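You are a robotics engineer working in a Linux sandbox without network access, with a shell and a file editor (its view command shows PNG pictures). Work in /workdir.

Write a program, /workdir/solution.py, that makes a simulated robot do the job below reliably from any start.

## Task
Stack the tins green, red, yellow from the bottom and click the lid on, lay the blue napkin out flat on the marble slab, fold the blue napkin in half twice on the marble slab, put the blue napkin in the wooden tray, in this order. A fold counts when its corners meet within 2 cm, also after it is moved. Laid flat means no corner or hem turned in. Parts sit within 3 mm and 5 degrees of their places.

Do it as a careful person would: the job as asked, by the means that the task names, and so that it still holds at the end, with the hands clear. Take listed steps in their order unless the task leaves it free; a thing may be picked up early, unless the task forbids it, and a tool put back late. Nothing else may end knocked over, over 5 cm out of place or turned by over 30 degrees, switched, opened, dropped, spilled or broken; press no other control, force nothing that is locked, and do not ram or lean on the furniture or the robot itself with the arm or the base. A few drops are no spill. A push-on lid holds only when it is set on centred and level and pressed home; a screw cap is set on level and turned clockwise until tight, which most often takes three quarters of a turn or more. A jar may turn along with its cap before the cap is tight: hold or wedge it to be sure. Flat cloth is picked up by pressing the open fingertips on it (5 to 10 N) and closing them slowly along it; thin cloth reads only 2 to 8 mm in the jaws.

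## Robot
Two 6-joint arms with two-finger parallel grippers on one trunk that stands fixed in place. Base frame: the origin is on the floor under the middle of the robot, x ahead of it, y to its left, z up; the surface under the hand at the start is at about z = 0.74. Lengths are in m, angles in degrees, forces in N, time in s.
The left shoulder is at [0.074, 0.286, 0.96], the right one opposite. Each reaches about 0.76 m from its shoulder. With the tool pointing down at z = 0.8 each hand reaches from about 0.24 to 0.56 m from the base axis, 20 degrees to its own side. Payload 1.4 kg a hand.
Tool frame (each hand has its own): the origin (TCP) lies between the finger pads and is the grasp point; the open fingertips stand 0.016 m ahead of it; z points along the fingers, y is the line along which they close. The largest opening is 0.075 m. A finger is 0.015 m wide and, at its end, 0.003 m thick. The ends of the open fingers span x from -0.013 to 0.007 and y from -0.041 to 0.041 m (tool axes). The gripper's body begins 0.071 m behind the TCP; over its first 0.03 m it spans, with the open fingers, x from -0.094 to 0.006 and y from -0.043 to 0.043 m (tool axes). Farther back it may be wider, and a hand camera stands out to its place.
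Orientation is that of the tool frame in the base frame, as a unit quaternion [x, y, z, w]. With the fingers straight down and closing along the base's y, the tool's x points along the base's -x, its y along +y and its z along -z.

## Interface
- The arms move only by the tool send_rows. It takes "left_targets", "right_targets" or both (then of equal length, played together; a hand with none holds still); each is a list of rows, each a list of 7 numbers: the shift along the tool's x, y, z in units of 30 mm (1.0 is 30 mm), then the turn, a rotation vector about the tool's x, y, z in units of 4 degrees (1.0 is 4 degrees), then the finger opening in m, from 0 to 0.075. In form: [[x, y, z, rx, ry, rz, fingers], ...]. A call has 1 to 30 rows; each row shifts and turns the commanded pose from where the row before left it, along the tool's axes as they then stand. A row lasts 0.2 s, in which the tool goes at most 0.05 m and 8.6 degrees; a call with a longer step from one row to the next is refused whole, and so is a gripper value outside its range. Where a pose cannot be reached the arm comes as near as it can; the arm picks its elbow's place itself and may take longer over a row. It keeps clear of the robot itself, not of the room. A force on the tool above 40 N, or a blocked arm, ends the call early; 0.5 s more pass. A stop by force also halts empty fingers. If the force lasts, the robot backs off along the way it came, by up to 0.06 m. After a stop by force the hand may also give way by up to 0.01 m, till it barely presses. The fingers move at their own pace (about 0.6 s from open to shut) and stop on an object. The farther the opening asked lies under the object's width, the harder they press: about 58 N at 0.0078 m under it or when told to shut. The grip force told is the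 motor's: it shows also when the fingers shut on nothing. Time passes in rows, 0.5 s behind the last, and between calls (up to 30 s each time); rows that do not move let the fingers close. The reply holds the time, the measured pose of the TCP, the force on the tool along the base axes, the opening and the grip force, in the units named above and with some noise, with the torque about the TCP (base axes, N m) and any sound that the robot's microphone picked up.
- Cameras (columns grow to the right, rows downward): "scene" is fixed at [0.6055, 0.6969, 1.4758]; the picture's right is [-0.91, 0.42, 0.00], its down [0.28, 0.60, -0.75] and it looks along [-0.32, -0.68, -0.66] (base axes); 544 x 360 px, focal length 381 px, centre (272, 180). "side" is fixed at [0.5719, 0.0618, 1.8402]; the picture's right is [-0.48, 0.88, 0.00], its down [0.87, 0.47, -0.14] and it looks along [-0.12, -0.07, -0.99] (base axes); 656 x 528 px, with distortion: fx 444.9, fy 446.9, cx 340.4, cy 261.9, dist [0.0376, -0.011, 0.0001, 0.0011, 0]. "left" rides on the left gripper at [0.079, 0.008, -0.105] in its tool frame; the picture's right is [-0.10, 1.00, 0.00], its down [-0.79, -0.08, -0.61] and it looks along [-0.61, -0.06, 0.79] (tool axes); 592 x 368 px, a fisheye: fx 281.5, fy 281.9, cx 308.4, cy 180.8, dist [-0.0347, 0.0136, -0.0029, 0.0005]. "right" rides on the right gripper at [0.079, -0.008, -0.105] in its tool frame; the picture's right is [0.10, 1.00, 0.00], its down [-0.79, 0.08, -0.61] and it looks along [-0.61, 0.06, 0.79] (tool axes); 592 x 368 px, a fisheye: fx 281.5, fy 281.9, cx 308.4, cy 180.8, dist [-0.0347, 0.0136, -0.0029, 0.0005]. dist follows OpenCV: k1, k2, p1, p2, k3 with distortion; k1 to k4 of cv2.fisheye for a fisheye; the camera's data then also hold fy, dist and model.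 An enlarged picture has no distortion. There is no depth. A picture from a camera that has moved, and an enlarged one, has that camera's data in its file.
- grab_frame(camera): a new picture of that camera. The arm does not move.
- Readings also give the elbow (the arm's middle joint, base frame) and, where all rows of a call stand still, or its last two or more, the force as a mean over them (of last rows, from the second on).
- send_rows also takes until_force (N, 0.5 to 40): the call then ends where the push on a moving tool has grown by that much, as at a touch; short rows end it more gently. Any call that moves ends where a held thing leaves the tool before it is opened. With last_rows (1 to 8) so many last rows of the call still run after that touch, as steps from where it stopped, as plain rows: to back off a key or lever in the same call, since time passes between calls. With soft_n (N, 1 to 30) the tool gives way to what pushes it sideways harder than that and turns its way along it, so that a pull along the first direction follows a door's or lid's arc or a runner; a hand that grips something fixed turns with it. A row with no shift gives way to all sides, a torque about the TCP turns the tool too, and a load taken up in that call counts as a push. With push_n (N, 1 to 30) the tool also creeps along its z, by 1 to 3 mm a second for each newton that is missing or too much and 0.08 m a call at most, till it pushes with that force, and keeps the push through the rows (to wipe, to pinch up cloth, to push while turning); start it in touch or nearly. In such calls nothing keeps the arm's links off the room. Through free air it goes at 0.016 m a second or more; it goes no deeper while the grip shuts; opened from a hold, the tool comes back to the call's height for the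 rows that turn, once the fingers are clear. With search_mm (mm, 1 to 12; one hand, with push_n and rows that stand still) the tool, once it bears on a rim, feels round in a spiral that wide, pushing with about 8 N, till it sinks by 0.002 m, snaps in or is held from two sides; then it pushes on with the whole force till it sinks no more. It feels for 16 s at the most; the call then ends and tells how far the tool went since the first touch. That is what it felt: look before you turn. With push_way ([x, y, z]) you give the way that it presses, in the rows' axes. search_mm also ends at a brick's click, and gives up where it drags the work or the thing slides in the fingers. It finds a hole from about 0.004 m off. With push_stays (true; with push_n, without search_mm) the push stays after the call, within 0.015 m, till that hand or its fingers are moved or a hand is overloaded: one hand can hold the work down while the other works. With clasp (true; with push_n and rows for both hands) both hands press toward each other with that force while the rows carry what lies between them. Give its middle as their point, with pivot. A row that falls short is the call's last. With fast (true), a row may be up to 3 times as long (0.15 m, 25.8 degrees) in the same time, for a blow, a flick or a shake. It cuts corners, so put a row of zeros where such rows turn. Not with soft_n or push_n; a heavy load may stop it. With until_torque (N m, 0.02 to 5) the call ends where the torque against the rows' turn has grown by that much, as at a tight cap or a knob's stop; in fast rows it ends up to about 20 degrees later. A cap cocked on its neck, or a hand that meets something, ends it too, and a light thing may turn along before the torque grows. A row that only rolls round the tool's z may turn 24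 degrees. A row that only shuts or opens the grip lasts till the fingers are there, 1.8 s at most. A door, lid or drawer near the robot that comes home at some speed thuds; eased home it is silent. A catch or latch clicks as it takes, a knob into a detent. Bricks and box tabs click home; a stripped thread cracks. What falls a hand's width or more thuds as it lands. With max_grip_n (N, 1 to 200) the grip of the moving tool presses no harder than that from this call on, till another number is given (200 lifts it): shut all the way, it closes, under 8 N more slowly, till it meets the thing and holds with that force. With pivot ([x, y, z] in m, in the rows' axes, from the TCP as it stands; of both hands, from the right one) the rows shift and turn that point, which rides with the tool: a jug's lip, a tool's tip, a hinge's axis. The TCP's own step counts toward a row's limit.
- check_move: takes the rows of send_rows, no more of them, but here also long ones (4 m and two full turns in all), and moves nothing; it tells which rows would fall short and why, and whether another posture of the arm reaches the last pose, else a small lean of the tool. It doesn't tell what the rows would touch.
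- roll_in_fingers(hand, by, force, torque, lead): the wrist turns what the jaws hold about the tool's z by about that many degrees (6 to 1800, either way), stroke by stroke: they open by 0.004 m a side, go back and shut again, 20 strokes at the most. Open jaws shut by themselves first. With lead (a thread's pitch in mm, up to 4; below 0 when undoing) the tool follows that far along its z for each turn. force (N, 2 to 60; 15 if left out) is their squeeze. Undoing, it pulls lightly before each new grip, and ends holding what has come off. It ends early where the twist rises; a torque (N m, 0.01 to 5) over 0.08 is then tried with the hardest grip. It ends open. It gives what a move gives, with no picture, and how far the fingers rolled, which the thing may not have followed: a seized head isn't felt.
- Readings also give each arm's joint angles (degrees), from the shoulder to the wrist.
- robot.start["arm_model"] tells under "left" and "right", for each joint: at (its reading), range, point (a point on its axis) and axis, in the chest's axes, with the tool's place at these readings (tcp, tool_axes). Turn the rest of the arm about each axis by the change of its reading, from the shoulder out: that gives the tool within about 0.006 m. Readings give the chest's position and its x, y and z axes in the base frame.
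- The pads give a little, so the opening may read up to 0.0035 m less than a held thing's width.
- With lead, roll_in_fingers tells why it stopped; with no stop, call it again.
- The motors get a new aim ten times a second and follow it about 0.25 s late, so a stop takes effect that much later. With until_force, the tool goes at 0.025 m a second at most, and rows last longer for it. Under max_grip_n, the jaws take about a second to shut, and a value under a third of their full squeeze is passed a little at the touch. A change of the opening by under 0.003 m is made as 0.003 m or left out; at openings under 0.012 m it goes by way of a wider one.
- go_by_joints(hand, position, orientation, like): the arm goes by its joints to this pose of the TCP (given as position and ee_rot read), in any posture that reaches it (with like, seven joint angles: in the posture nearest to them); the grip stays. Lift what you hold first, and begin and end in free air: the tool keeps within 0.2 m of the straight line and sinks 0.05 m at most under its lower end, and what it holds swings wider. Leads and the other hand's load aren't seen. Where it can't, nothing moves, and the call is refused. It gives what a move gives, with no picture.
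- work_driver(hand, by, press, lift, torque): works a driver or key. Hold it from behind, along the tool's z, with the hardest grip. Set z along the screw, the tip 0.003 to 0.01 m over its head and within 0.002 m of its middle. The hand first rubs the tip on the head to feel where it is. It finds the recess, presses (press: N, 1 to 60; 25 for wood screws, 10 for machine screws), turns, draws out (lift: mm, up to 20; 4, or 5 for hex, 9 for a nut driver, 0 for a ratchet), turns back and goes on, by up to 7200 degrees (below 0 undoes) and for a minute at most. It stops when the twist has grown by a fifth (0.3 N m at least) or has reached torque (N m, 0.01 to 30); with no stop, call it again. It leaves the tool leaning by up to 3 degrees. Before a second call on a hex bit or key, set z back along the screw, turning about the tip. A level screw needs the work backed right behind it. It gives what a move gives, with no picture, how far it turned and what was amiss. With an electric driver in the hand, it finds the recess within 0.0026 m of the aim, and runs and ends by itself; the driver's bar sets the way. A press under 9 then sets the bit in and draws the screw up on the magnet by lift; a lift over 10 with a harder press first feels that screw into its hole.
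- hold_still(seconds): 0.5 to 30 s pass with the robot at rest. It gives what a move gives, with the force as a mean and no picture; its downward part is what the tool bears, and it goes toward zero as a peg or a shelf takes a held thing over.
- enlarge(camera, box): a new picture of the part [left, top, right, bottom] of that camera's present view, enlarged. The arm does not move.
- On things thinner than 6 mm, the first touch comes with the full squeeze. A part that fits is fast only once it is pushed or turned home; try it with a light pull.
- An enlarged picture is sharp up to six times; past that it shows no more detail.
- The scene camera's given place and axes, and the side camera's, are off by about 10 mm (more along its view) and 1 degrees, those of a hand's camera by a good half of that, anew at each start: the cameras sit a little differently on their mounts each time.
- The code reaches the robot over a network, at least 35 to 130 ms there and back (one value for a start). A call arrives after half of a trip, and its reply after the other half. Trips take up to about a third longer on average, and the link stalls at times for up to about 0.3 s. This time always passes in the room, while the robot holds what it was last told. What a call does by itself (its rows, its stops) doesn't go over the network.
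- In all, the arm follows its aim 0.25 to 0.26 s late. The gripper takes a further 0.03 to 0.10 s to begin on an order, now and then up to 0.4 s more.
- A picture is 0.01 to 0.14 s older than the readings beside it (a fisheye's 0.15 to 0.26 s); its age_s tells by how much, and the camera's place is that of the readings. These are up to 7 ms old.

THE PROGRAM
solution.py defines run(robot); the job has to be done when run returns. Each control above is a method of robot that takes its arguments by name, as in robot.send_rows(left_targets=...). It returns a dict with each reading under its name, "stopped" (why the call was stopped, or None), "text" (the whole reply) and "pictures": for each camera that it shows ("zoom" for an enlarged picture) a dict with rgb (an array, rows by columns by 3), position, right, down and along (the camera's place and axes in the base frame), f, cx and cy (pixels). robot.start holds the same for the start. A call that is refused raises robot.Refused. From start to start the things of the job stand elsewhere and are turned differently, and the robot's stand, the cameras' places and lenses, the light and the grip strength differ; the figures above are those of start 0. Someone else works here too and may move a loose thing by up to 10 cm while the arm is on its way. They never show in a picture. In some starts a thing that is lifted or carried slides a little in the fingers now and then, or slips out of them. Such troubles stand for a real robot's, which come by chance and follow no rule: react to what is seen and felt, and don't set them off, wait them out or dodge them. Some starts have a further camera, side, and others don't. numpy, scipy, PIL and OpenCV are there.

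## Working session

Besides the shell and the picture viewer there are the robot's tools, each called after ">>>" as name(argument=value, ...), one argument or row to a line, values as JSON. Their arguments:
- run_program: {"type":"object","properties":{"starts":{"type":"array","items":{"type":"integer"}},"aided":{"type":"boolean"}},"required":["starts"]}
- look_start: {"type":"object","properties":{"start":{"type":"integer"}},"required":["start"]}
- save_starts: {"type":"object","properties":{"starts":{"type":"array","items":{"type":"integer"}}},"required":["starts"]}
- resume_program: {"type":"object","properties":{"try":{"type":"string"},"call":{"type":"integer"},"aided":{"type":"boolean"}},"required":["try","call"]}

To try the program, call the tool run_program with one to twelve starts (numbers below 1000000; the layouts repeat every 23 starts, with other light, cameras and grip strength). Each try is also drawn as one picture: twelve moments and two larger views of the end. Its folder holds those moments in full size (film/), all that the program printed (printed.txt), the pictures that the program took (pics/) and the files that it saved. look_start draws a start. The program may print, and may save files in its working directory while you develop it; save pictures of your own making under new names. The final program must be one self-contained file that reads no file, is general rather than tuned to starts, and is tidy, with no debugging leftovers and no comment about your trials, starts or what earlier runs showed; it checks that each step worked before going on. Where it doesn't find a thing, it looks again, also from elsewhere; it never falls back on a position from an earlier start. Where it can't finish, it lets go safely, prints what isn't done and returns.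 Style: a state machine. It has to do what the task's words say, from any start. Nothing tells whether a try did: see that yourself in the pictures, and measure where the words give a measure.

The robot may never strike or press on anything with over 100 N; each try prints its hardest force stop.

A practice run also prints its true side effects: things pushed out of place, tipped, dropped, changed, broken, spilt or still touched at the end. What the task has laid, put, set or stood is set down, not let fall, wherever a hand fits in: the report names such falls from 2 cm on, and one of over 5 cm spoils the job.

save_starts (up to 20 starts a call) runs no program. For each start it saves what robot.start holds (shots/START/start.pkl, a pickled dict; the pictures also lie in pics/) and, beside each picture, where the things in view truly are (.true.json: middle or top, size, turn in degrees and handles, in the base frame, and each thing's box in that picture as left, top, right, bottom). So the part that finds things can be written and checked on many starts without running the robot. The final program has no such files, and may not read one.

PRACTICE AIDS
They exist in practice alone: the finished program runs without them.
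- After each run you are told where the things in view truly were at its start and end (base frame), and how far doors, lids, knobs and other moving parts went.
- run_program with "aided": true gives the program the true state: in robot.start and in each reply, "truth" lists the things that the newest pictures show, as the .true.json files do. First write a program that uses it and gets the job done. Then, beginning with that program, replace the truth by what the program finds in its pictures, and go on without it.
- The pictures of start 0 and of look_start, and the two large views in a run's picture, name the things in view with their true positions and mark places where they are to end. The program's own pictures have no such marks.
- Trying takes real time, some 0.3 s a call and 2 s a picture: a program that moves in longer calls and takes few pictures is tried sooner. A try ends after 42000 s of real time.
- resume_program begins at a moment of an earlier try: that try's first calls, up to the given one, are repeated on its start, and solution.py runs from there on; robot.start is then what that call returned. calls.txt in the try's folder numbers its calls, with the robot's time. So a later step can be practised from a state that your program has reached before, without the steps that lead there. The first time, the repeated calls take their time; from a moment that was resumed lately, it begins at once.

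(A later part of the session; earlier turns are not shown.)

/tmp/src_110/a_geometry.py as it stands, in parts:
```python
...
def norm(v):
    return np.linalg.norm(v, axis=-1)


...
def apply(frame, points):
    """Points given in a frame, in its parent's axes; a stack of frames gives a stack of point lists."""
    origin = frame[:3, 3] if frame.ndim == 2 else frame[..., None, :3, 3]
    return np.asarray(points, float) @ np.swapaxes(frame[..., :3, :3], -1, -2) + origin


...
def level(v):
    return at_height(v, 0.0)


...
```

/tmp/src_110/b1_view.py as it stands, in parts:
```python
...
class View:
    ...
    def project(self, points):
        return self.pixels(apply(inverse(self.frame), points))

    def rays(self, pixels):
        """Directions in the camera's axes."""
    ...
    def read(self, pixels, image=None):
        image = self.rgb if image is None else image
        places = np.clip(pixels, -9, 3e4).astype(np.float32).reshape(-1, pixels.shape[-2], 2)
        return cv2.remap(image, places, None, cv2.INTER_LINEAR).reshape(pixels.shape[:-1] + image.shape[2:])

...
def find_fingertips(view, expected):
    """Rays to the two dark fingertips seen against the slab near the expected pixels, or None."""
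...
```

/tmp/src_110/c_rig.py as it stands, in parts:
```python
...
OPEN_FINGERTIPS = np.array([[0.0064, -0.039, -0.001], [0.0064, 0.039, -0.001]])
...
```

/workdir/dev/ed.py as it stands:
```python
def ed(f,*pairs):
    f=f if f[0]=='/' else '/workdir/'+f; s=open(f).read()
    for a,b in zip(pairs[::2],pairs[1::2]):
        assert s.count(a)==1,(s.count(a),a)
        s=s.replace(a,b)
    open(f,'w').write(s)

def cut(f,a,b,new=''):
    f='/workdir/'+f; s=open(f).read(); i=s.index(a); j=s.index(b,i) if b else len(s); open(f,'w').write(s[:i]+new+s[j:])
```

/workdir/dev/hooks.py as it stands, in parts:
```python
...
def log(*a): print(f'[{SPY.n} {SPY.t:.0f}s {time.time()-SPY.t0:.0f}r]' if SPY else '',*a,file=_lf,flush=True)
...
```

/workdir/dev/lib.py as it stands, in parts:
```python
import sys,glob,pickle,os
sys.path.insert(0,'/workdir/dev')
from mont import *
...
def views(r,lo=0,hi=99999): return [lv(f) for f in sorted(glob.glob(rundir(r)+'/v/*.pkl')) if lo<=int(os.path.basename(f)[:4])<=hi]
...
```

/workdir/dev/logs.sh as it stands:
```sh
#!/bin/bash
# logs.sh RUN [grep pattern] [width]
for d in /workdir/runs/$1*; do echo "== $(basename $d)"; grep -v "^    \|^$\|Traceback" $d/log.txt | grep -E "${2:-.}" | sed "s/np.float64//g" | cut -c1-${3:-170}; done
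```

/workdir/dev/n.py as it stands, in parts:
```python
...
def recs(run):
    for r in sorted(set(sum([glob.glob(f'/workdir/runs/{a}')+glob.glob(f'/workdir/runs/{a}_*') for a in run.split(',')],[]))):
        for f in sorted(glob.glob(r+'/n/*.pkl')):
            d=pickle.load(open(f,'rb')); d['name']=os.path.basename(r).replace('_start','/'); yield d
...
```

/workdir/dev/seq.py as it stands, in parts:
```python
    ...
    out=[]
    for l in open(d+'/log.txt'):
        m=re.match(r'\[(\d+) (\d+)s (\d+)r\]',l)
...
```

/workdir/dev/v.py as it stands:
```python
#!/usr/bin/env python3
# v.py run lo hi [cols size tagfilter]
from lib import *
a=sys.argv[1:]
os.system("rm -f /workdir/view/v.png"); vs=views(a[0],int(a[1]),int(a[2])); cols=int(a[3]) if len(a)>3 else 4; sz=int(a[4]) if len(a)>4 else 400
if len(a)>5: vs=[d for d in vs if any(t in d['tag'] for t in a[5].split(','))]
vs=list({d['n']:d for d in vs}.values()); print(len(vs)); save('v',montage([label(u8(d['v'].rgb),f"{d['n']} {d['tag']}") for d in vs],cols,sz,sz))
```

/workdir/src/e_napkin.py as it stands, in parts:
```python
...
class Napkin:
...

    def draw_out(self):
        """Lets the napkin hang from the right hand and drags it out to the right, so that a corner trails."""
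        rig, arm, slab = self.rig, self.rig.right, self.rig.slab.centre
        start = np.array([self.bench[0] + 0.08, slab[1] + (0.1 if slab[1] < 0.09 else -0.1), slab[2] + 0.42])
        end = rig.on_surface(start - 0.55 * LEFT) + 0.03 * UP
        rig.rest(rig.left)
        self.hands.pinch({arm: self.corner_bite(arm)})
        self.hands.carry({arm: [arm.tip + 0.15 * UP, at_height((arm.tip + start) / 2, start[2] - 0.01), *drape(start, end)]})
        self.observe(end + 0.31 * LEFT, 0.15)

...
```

```bash
cd /workdir && grep -n "def find_fingertips" -A28 src/b1_view.py; cd dev; python3 v.py 111_start36 69 80 4 400
```

```text
163:def find_fingertips(view, expected):
164-    """Rays to the two dark fingertips seen against the slab near the expected pixels, or None."""
165-    grey = cv2.GaussianBlur(view.rgb.mean(2), (0, 0), 1.0)
166-    reach = int(0.09 * view.focal[0])
167-    tips = []
168-    for column, row in expected.round().astype(int):
169-        left, top = max(column - reach, 0), max(row - reach, 0)
170-        patch = grey[top:row + reach, left:column + reach]
171-        bright, dark = np.percentile(patch, [70, 2])
172-        if dark > 0.6 * bright:
173-            return None
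174-        labels, _ = ndimage.label(patch < (bright + dark) / 2)
175-        rows, columns = np.nonzero(labels == np.bincount(labels[-1], labels[-1] > 0).argmax())
176-        if rows.min() < 3:
177-            return None
178-        end = rows <= rows.min() + 0.008 * view.focal[0]
179-        tips.append([left + columns[end].mean(), top + rows.min() - 0.5])
180-    return view.rays(tips)
4
```

View /workdir/view/v.png

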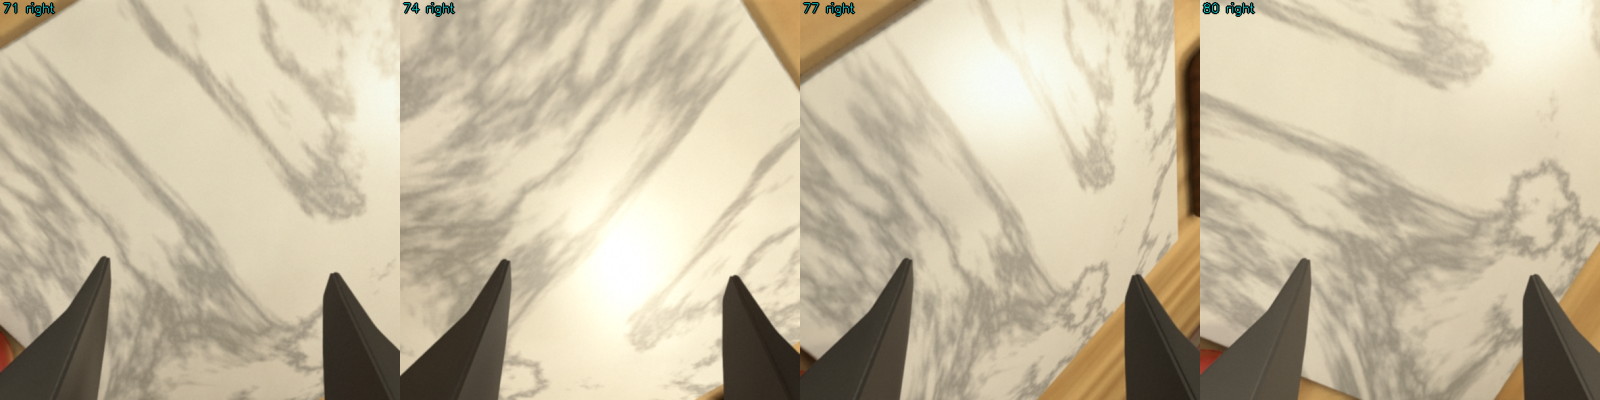

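```bash
cd /workdir/dev && cat lib.py && cat > t_tips.py <<'EOF'
from lib import *
for r in sorted(glob.glob('/workdir/runs/111_*')+glob.glob('/workdir/runs/054_*')):
    out=[]
    for d in views(os.path.basename(r),30,72):
        v=d['v']
        if 'hand' not in d or v.focal[0]<0 : continue
        e=v.project(apply(d['hand'],OPEN_FINGERTIPS))
        if abs(v.size[0]-v.size[1])<1 and 0.45<(e[:,1].mean()/v.size[1])<0.62 and abs(e[1,0]-e[0,0])>0.5*v.size[0]:
            ra=find_fingertips(v,e); ex=v.rays(e)
            out.append((d['n'],None if ra is None else ((ra-ex)[:,:2]*1e3).round().astype(int).tolist()))
    print(os.path.basename(r),out)
EOF
python3 - <<'EOF'
import sys; sys.path.insert(0,'/workdir/dev')
from ed import *
ed('/workdir/src/b1_view.py','reach = int(0.09 * view.focal[0])','reach = int(0.16 * view.focal[0])','np.percentile(patch, [70, 2])','np.percentile(patch, [70, 1])')
EOF
python3 t_tips.py
```

```text
import sys,glob,pickle,os
sys.path.insert(0,'/workdir/dev')
from mont import *
for _f in sorted(glob.glob('/workdir/src/*.py')): exec(compile(open(_f).read(),_f,'exec'))
np.set_printoptions(precision=4, suppress=True, linewidth=180)
def lv(f):
    d=pickle.load(open(f,'rb')); v=View.__new__(View); v.__dict__=d['view']; v.rgb=v.rgb.astype(np.float32); d['v']=v; v.__dict__.setdefault('glare',225)
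    if 'slab' in d: d['slab']=Square(**d['slab'])
    return d
def rundir(r): return sorted(glob.glob(f'/workdir/runs/{r}')+glob.glob(f'/workdir/runs/{r}_*'))[0]
def views(r,lo=0,hi=99999): return [lv(f) for f in sorted(glob.glob(rundir(r)+'/v/*.pkl')) if lo<=int(os.path.basename(f)[:4])<=hi]
def u8(a): return np.ascontiguousarray(np.clip(a,0,255).astype(np.uint8))
def ck(run,n=None):
    class U(pickle.Unpickler):
        def persistent_load(s,name): return globals()[name]
    fs=sorted(glob.glob(rundir(run)+'/ck/*.pkl'))
    return U(open(fs[-1] if n is None else f'{rundir(run)}/ck/{n:04d}.pkl','rb')).load()
import json
def things(s): 
    T={}
    for f in glob.glob(f'/workdir/shots/{s}/pics/*.true.json'): T.update({t['name']:t for t in json.load(open(f))['things']})
    return T
class FakeRobot:
    def __init__(s,n): s.start=load(n)
def fake(n):
    rig=Rig(FakeRobot(n)); T=things(n); rig.slab=Square(np.array(T['marble slab']['top']),0.0,SLAB_SIDE)
    g=np.array(T['green tiffin tin']['centre']); rig.posts['lid']=(at_height(g,0.871),0.045); rig.posts['knob']=(at_height(g,0.888),0.013)
    return rig,T
054_start14 [(37, [[-43, -24], [-26, -32]]), (72, [[8, 48], [27, 49]])]
054_start15 [(38, [[6, 31], [1, 29]]), (72, [[7, 32], [-1, 31]])]
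054_start16 [(37, [[-12, -17], [0, -16]]), (71, [[56, -41], [10, -44]])]
054_start19 [(37, [[43, -19], [24, -17]]), (71, [[51, -7], [26, 5]])]
054_start7 [(37, [[51, 46], [44, 45]]), (56, [[-2, -64], [5, 62]]), (71, [[-2, -64], [67, -56]])]
054_start9 [(37, [[-15, -7], [11, -9]]), (71, [[6, -34], [6, -31]])]
111_start21 [(37, [[-19, -56], [-7, -60]]), (72, [[21, -7], [-10, -9]])]
111_start23 [(38, [[47, 8], [39, 13]]), (72, [[13, 21], [-29, 17]])]
111_start27 [(38, [[22, 18], [5, 17]]), (72, [[8, 26], [1, 26]])]
111_start28 [(37, [[-24, -6], [13, -7]]), (71, [[36, -24], [23, -19]])]
111_start30 [(38, [[-31, 48], [-75, 49]]), (72, [[-16, 2], [-9, -2]])]
111_start32 [(37, [[-69, -24], [-24, -26]]), (72, [[5, 43], [37, 44]])]
111_start33 [(37, [[44, -9], [29, -3]]), (71, [[15, 16], [26, 19]])]
111_start34 [(38, [[6, 30], [13, 22]]), (72, [[36, 25], [11, 29]])]
111_start36 [(37, [[20, 24], [-18, 29]]), (71, [[49, 80], [10, 71]])]
111_start39 [(34, [[62, 71], [85, -33]]), (37, [[34, -9], [13, -2]]), (71, [[-27, -2], [-12, 1]])]
111_start40 [(37, [[-20, -73], [-2, -75]]), (71, [[7, 21], [11, 23]])]
111_start41 [(37, [[31, -2], [1, 1]]), (71, [[7, -10], [7, -6]])]
```

```bash
cd /workdir/dev && cat n.py; python3 n.py 111_start23,111_start39 8 240
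```

```text
#!/usr/bin/env python3
# n.py RUNGLOB cols size [who filter] [lo hi]
import sys,os; sys.path.insert(0,"/workdir/dev"); os.system("rm -f /workdir/view/v.png")
from lib import *
def recs(run):
    for r in sorted(set(sum([glob.glob(f'/workdir/runs/{a}')+glob.glob(f'/workdir/runs/{a}_*') for a in run.split(',')],[]))):
        for f in sorted(glob.glob(r+'/n/*.pkl')):
            d=pickle.load(open(f,'rb')); d['name']=os.path.basename(r).replace('_start','/'); yield d
def draw(d,size,R=0.23):
    im=cv2.imdecode(d['im'],1); o=d['outline']; c=(o.min(0)+o.max(0))/2; k=size/(2*R); h=(len(im)-1)/2000
    px=lambda p:tuple(((np.array(p)-c)[:2]*k+size/2).round().astype(int).tolist())
    M=np.array([[k/1000,0,(d['centre'][0]-h-c[0])*k+size/2],[0,k/1000,(d['centre'][1]-h-c[1])*k+size/2]])
    im=cv2.warpAffine(cv2.GaussianBlur(im,(0,0),max(0.3,350/k)),M,(size,size))
    if d['true'] is not None:
        for i,p in enumerate(d['true']): cv2.circle(im,px(p),4,[(255,0,0),(255,255,0),(0,255,0),(255,0,255)][i],2)
    for e,i in d['bites']: cv2.line(im,px(e-0.01*i),px(e+0.028*i),(255,60,0),3)
    cv2.line(im,px(d['hem'][0]-0.008*AHEAD),px(d['hem'][1]-0.008*AHEAD),(0,255,0),1)
    for j,t in enumerate([f"{d['name']} {d['n']}",f"{d['who']} {d['open']}"]):
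        for col,w in (((0,0,0),3),((255,255,255),1)): cv2.putText(im,t,(2,[11,size-4][j]),0,0.42,col,w,cv2.LINE_AA)
    return im
if __name__=='__main__':
    a=sys.argv[1:]; ds=[d for d in recs(a[0]) if (len(a)<4 or any(t in d['who'] for t in a[3].split(','))) and (len(a)<6 or int(a[4])<=d['n']<=int(a[5]))]
    print(len(ds)); save('v',montage([draw(d,int(a[2]),float(os.environ.get('R',0.23))) for d in ds],int(a[1])))
class Top:
    def __init__(s,im): s.im=im.astype(np.float32); s.glare=245
    def sample(s,p): return s.im
    def shows(s,p): return s.im.sum(-1)>0
def cloth_of(d):
    im=cv2.imdecode(d['im'],1); return Cloth(Plan(d['centre'],(len(im)-1)/2000,0.001),[Top(im)])
25
```

View /workdir/view/v.png

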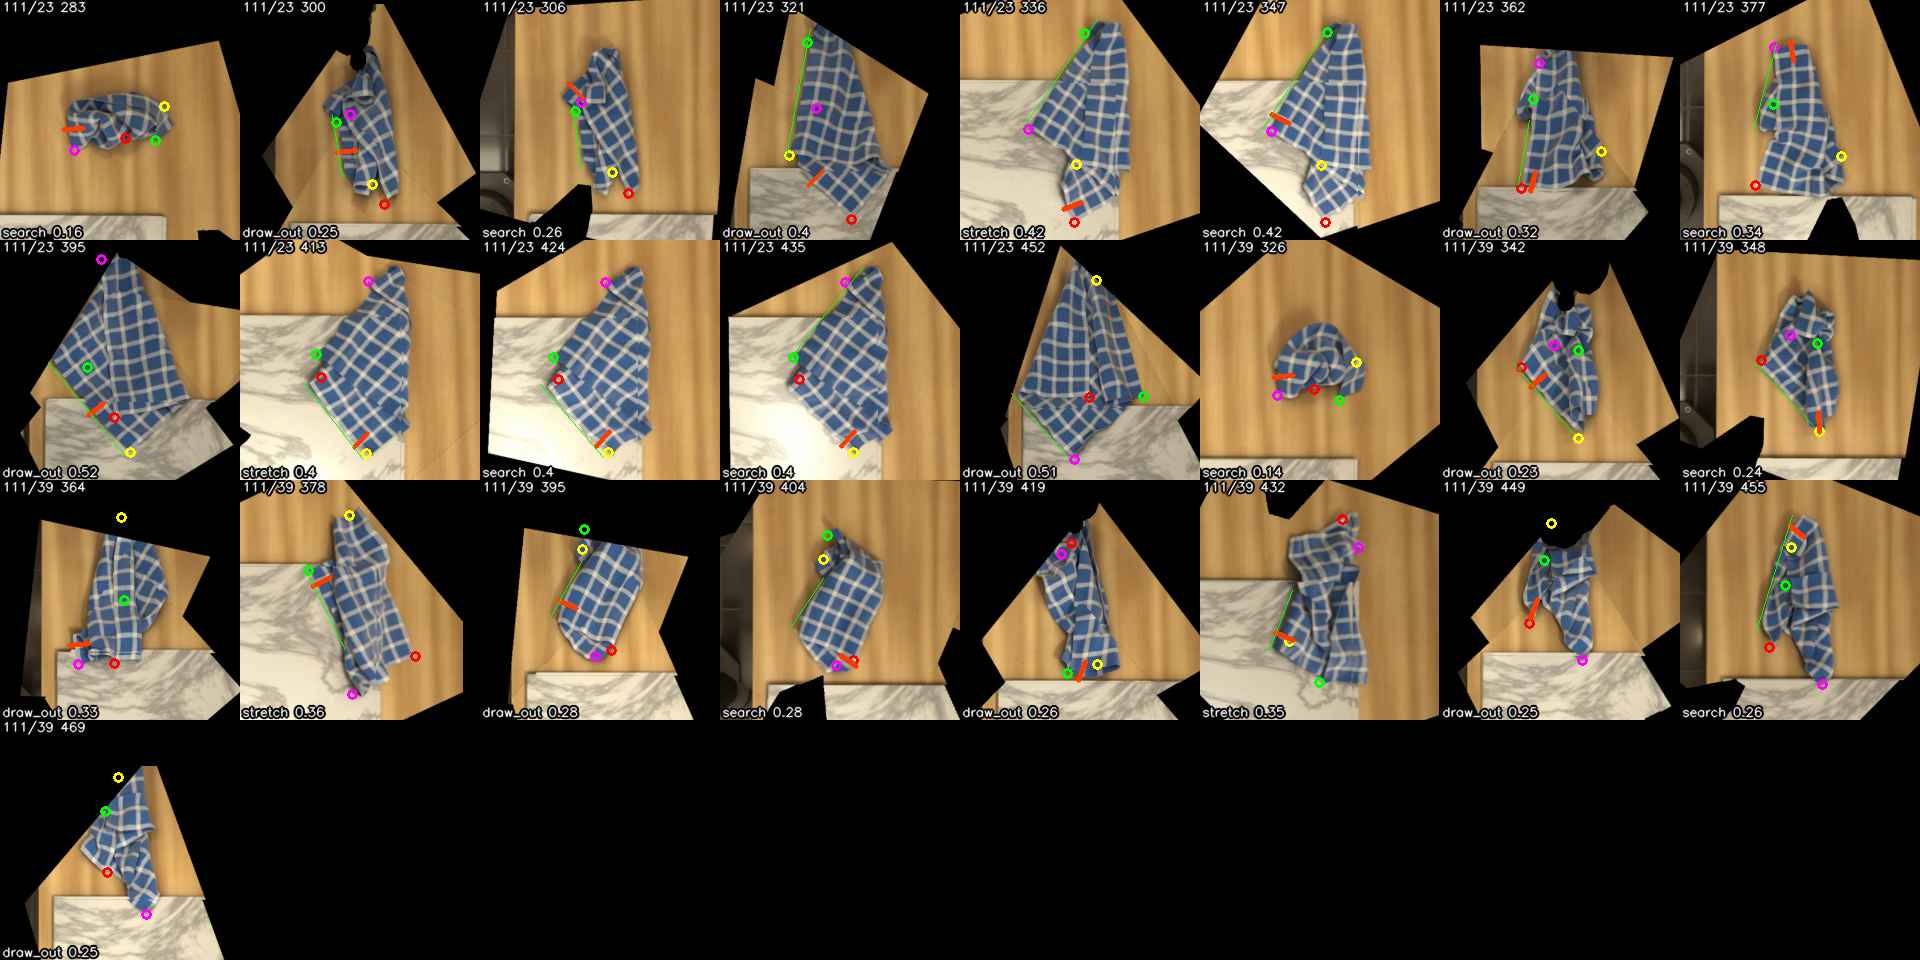

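```bash
cd /workdir/dev && cp ../view/v.png ../view/a.png; python3 n.py 111_start30,111_start32,111_start33 8 240
```

```text
32
```

View /workdir/view/v.png

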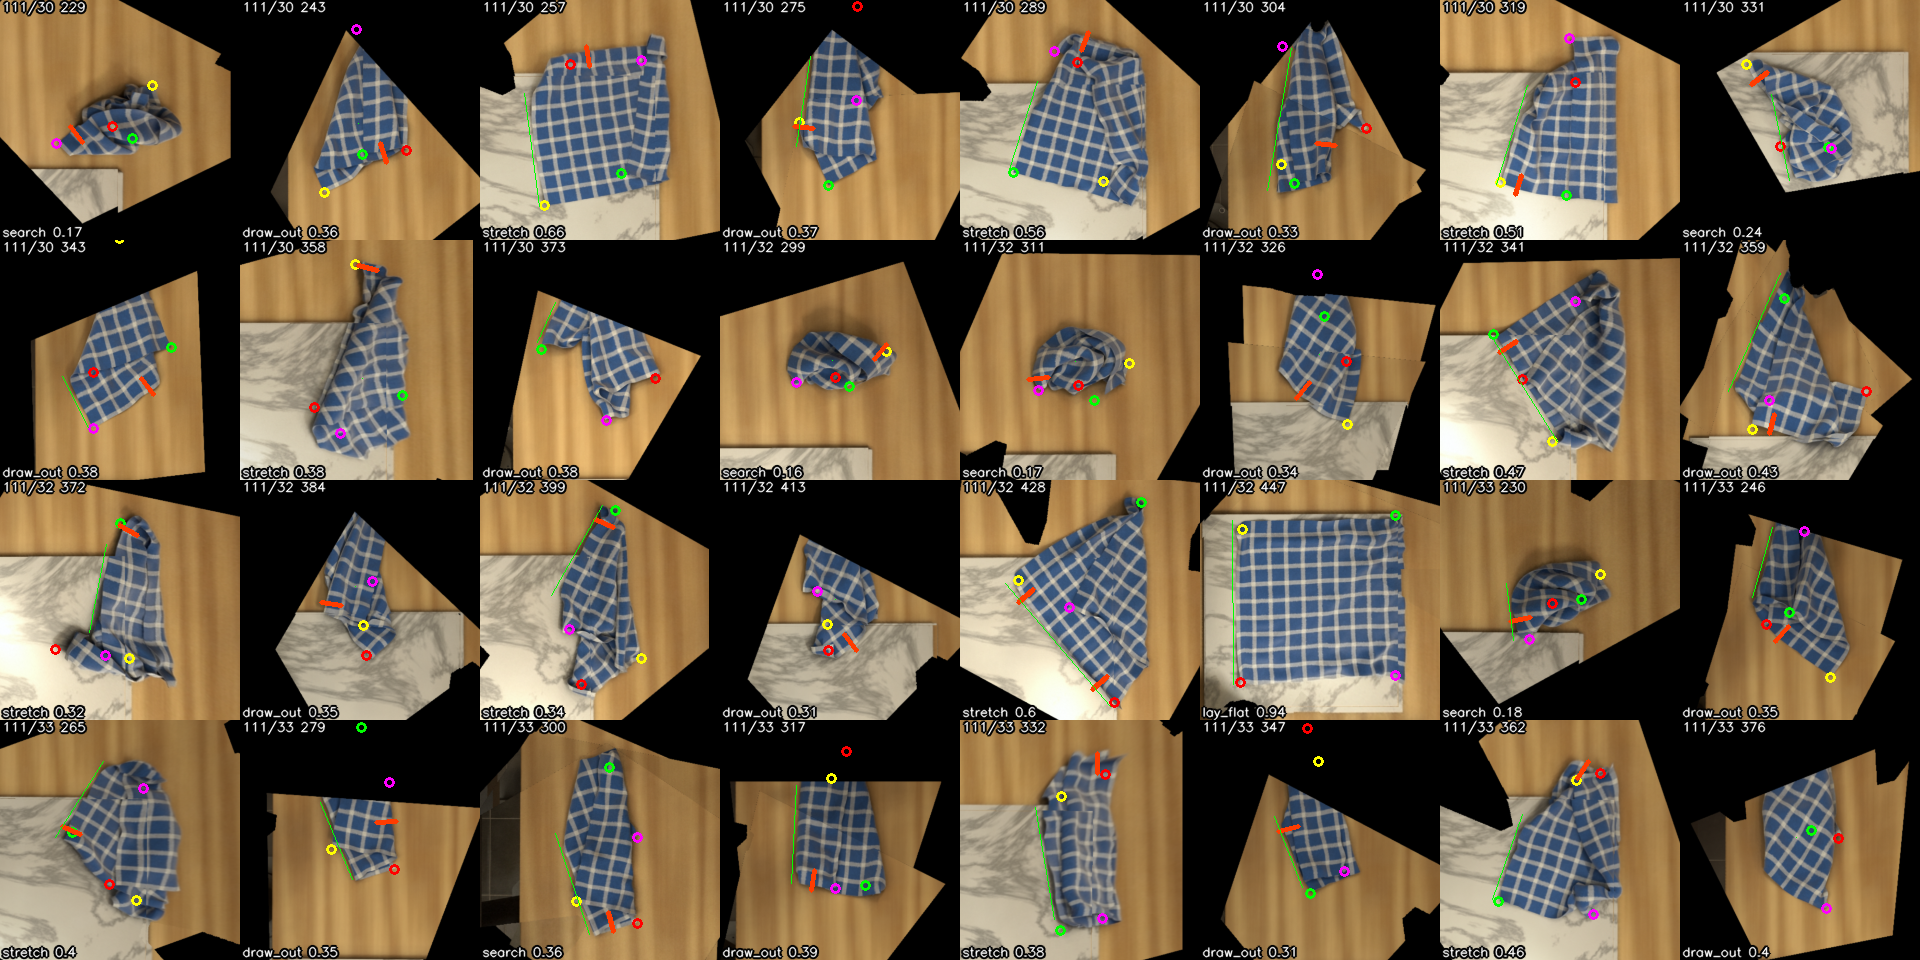

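```bash
cd /workdir/dev && ls ../runs | awk -F_ '{print $1}' | uniq -c | awk '$1>1' | tr '\n' ' '; cat > t_cyc.py <<'EOF'
from n import *
import re
for run in sys.argv[1].split(','):
  for r in sorted(glob.glob(f'/workdir/runs/{run}_*')):
    ds=list(recs(os.path.basename(r))); L=open(r+'/log.txt').read().splitlines()
    dr=[(int(l[1:].split()[0]),re.findall(r"\('(\w+)', ([\d.]+)",l)) for l in L if ' drawn ' in l]
    for a,b,c in zip(ds,ds[1:],ds[2:]):
        if b['who']!='draw_out' or b['true'] is None or c['who']!='stretch': continue
        ro=[o[0][1] for n,o in dr if a['n']<n<b['n']]; lo=[o[0][1] for n,o in dr if b['n']<n<c['n']]
        t=b['true']; k=t[:,1].argmin(); t=np.roll(t,-k,0); e=b['bites'][0][0]
        print(b['name'],b['n'],'R',ro[0],'bite-corner',int(norm(level(a['true'][k]-a['bites'][0][0]))*1e3),'spokes',(norm(t[1:]-t[0])*1e3).astype(int),'L',lo[0],'bite-corners',(norm(t[1:]-e)*1e3).astype(int),'inx',b['bites'][0][1][0].round(1),'->',c['open'],int(norm(np.subtract(*c['hem']))*1e3),'OK' if len(c['bites'])==2 else '')
EOF
python3 t_cyc.py 111,054
```

```text
      3 004       3 009       2 010       3 011       8 012       6 013       2 014       6 015       6 032       6 033       6 035       6 051       6 054      12 111 111/21 284 R 2.3 bite-corner 23 spokes [257 242  62] L 0.8 bite-corners [ 99  80 220] inx 1.0 -> 0.27 0 
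111/21 325 R 1.9 bite-corner 6 spokes [250 356 201] L 2.3 bite-corners [ 48 106  82] inx -0.6 -> 0.66 287 OK
111/23 321 R 1.8 bite-corner 47 spokes [127 348 218] L 1.9 bite-corners [141 103  67] inx 0.7 -> 0.42 251 
111/23 395 R 3.6 bite-corner 31 spokes [305 375 212] L 1.8 bite-corners [ 43 105  86] inx 0.8 -> 0.4 183 
111/27 267 R 2.4 bite-corner 78 spokes [104 254  47] L 1.8 bite-corners [138  75 184] inx 0.8 -> 0.42 229 
111/27 300 R 2.1 bite-corner 39 spokes [240 385 284] L 1.8 bite-corners [ 61 131  48] inx 0.7 -> 0.51 320 OK
111/28 275 R 3.8 bite-corner 27 spokes [247 323 174] L 1.9 bite-corners [ 19 105  98] inx -0.7 -> 0.62 240 
111/28 311 R 1.6 bite-corner 28 spokes [256 424 288] L 1.9 bite-corners [ 70 143  88] inx 0.5 -> 0.63 307 OK
111/30 243 R 1.7 bite-corner 40 spokes [250 319 240] L 3.5 bite-corners [ 43 132  42] inx -0.3 -> 0.66 219 
111/30 275 R 2.5 bite-corner 40 spokes [248 347 180] L 3.6 bite-corners [ 11 125 120] inx 1.0 -> 0.56 183 
111/30 304 R 2.9 bite-corner 68 spokes [228 228 264] L 2.0 bite-corners [ 76 101 100] inx -1.0 -> 0.51 198 
111/30 343 R 2.1 bite-corner 35 spokes [237 370 265] L 2.0 bite-corners [ 91 130 114] inx -0.6 -> 0.38 0 
111/32 326 R 5.2 bite-corner 22 spokes [177 292  86] L 2.0 bite-corners [108 109 155] inx 0.6 -> 0.47 237 
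111/32 359 R 2.0 bite-corner 34 spokes [200 240 259] L 3.2 bite-corners [ 54 196  36] inx 0.3 -> 0.32 172 
111/32 384 R 0.8 bite-corner 11 spokes [223 364 310] L 4.0 bite-corners [ 97 125  85] inx 1.0 -> 0.34 198 
111/32 413 R 3.2 bite-corner 37 spokes [238 342 294] L 2.8 bite-corners [125  60  65] inx -0.6 -> 0.6 308 OK
111/33 246 R 2.4 bite-corner 44 spokes [194 285 159] L 1.0 bite-corners [ 33 124  62] inx 0.7 -> 0.4 171 
111/33 317 R 3.6 bite-corner 47 spokes [ 65 260 263] L 2.2 bite-corners [207 103  45] inx 0.2 -> 0.38 217 
111/33 347 R 2.4 bite-corner 33 spokes [ 78 319 286] L 1.8 bite-corners [147 131 140] inx 1.0 -> 0.46 173 
111/34 238 R 4.6 bite-corner 9 spokes [ 32 169 207] L 3.6 bite-corners [144  26  83] inx -0.4 -> 0.48 227 
111/34 268 R 1.8 bite-corner 31 spokes [200 115 248] L 1.8 bite-corners [50 65 83] inx 1.0 -> 0.7 239 
111/34 301 R 1.8 bite-corner 34 spokes [157 329 238] L 1.6 bite-corners [132 126 114] inx 0.3 -> 0.66 285 OK
111/39 364 R 3.8 bite-corner 8 spokes [164 294 280] L 1.9 bite-corners [128  38  86] inx 1.0 -> 0.36 172 
111/39 419 R 2.9 bite-corner 5 spokes [239 250  40] L 1.6 bite-corners [ 38  28 241] inx 0.3 -> 0.35 122 
111/40 339 R 2.9 bite-corner 48 spokes [252 341 185] L 1.8 bite-corners [ 87  32 169] inx 0.8 -> 0.42 192 
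111/40 446 R 2.1 bite-corner 30 spokes [244 346 247] L 1.8 bite-corners [108  62 104] inx 1.0 -> 0.57 312 OK
111/41 296 R 4.2 bite-corner 40 spokes [134 294 137] L 1.7 bite-corners [ 90 118 104] inx -0.5 -> 0.48 202 
111/41 333 R 1.7 bite-corner 28 spokes [213 277 251] L 1.5 bite-corners [195  98  24] inx 0.7 -> 0.56 274 OK
054/14 315 R 0.0 bite-corner 35 spokes [255 342 167] L 0.001 bite-corners [ 48  75 150] inx 0.8 -> 0.46 177 
054/14 361 R 0.0019 bite-corner 31 spokes [249 342 204] L 0.0019 bite-corners [119 109 118] inx 0.7 -> 0.68 324 OK
054/15 245 R 0.0018 bite-corner 119 spokes [135 348 308] L 0.0084 bite-corners [ 99 145  99] inx -0.9 -> 0.85 242 
054/16 357 R 0.0016 bite-corner 32 spokes [239 366 230] L 0.0021 bite-corners [ 58 111  65] inx 0.6 -> 0.49 293 OK
054/19 271 R 0.0027 bite-corner 64 spokes [ 23 255 135] L 0.008 bite-corners [213  45 175] inx 0.7 -> 0.28 0 
054/19 307 R 0.0047 bite-corner 43 spokes [283 149  37] L 0.0018 bite-corners [ 85 224 191] inx 1.0 -> 0.27 131 
054/19 344 R 0.002 bite-corner 31 spokes [222 292 171] L 0.002 bite-corners [ 94 144  18] inx 1.0 -> 0.57 189 
054/7 287 R 0.0017 bite-corner 41 spokes [188 312 140] L 0.002 bite-corners [ 65  73 119] inx 0.6 -> 0.57 294 OK
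054/7 402 R 0.0017 bite-corner 11 spokes [194 398 300] L 0.0017 bite-corners [127 135  68] inx -0.7 -> 0.77 302 OK
054/9 432 R 0.0025 bite-corner 27 spokes [243 348 182] L 0.0 bite-corners [ 60 113 115] inx 0.7 -> 0.47 178 
054/9 474 R 0.0015 bite-corner 8 spokes [234 389 253] L 0.0019 bite-corners [97 90 88] inx -0.7 -> 0.59 267 OK
```

```bash
cd /workdir/dev && python3 n.py 111_start27,111_start41,111_start40 8 240 lay_flat,scrape,centre; cd ..; dev/logs.sh 111_start27 "SHAPE" | tail -9; dev/logs.sh 111_start41 "SHAPE" | tail -15
```

```text
22
[334 482s 1212r]   SHAPE lay_flat -> scrape sides [295, 318, 302, 318] cg [4, 1, 6, 3] eg 10 true [314, 307, 308, 306] [437, 436] 0.95
[356 516s 1312r]   SHAPE scrape -> scrape sides [305, 316, 310, 319] cg [4, 1, 6, 3] eg 6 true [312, 309, 313, 308] [441, 438] 0.96
[378 545s 1401r]   SHAPE scrape -> scrape sides [303, 314, 310, 319] cg [2, 1, 6, 2] eg 5 true [312, 309, 312, 308] [440, 438] 0.96
[401 581s 1489r]   SHAPE scrape -> lay_flat sides [305, 315, 310, 319] cg [2, 1, 6, 1] eg 5 true [312, 309, 312, 308] [441, 437] 0.97
[418 626s 1618r]   SHAPE lay_flat -> scrape sides [311, 321, 310, 318] cg [5, 12, 9, 1] eg 6 true [314, 307, 309, 309] [438, 438] 0.95
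[439 656s 1700r]   SHAPE scrape -> scrape sides [306, 313, 303, 319] cg [0, 1, 4, 5] eg 5 true [313, 307, 312, 308] [442, 436] 0.96
[461 691s 1784r]   SHAPE scrape -> scrape sides [305, 319, 314, 315] cg [1, 1, 7, 1] eg 5 true [314, 307, 314, 312] [443, 438] 0.98
[482 722s 1871r]   SHAPE scrape -> lay_flat sides [277, 313, 300, 320] cg [3, 3, 6, 2] eg 5 true [313, 257, 312, 305] [407, 432] 0.9
[502 770s 2046r]   SHAPE lay_flat -> scrape sides [274, 317, 301, 319] cg [1, 1, 6, 4] eg 5 true [314, 266, 300, 309] [411, 430] 0.91
[367 515s 1261r]   SHAPE lay_flat -> scrape sides [302, 316, 304, 256] cg [3, 6, 8, 6] eg 28 true [280, 295, 306, 308] [429, 411] 0.88
[389 550s 1350r]   SHAPE scrape -> scrape sides [310, 315, 299, 271] cg [1, 2, 6, 7] eg 23 true [284, 306, 306, 309] [436, 415] 0.91
[412 583s 1447r]   SHAPE scrape -> centre sides [317, 317, 308, 314] cg [2, 3, 2, 1] eg 7 true [307, 311, 307, 312] [440, 434] 0.97
[426 602s 1490r]   SHAPE centre -> scrape sides [315, 314, 308, 319] cg [3, 4, 3, 2] eg 5 true [305, 313, 311, 309] [439, 436] 0.97
[449 632s 1572r]   SHAPE scrape -> centre sides [315, 309, 309, 315] cg [1, 1, 3, 1] eg 6 true [308, 311, 310, 308] [441, 434] 0.97
[463 657s 1619r]   SHAPE centre -> centre sides [311, 314, 308, 312] cg [1, 5, 5, 1] eg 5 true [307, 309, 307, 309] [439, 432] 0.96
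[477 677s 1665r]   SHAPE centre -> centre sides [305, 316, 308, 310] cg [1, 1, 5, 0] eg 6 true [307, 308, 307, 310] [440, 431] 0.96
[491 696s 1703r]   SHAPE centre -> centre sides [316, 310, 306, 311] cg [1, 1, 4, 1] eg 4 true [306, 307, 307, 310] [439, 431] 0.96
[505 722s 1745r]   SHAPE centre -> lay_flat sides [318, 314, 306, 311] cg [2, 3, 2, 1] eg 5 true [306, 307, 307, 310] [439, 431] 0.96
[525 772s 1885r]   SHAPE lay_flat -> fold_once sides [303, 313, 297, 313] cg [6, 0, 4, 1] eg 5 true [310, 294, 305, 312] [433, 431] 0.95
[554 825s 2012r]   SHAPE fold_once -> centre sides [152, 307, 160, 331] cg [6, 5, 2, 5] eg 5 true [25, 298, 14, 315] [312, 302] 0.5
[569 854s 2076r]   SHAPE centre -> centre sides [153, 311, 168, 333] cg [7, 4, 13, 6] eg 10 true [24, 294, 14, 311] [308, 299] 0.5
[586 887s 2151r]   SHAPE centre -> fold_twice sides [153, 304, 155, 326] cg [3, 1, 2, 5] eg 4 true [24, 295, 15, 311] [308, 298] 0.5
[624 958s 2292r]   SHAPE fold_twice -> put_away sides [158, 159, 159, 170] cg [11, 6, 2, 0] eg 7 true [14, 13, 6, 22] [25, 8] 0.27
[646 996s 2421r]   SHAPE put_away -> done sides [167, 172, 150, 157] cg [15, 12, 2, 1] eg 5 true [15, 15, 7, 12] [18, 12] 0.27
```

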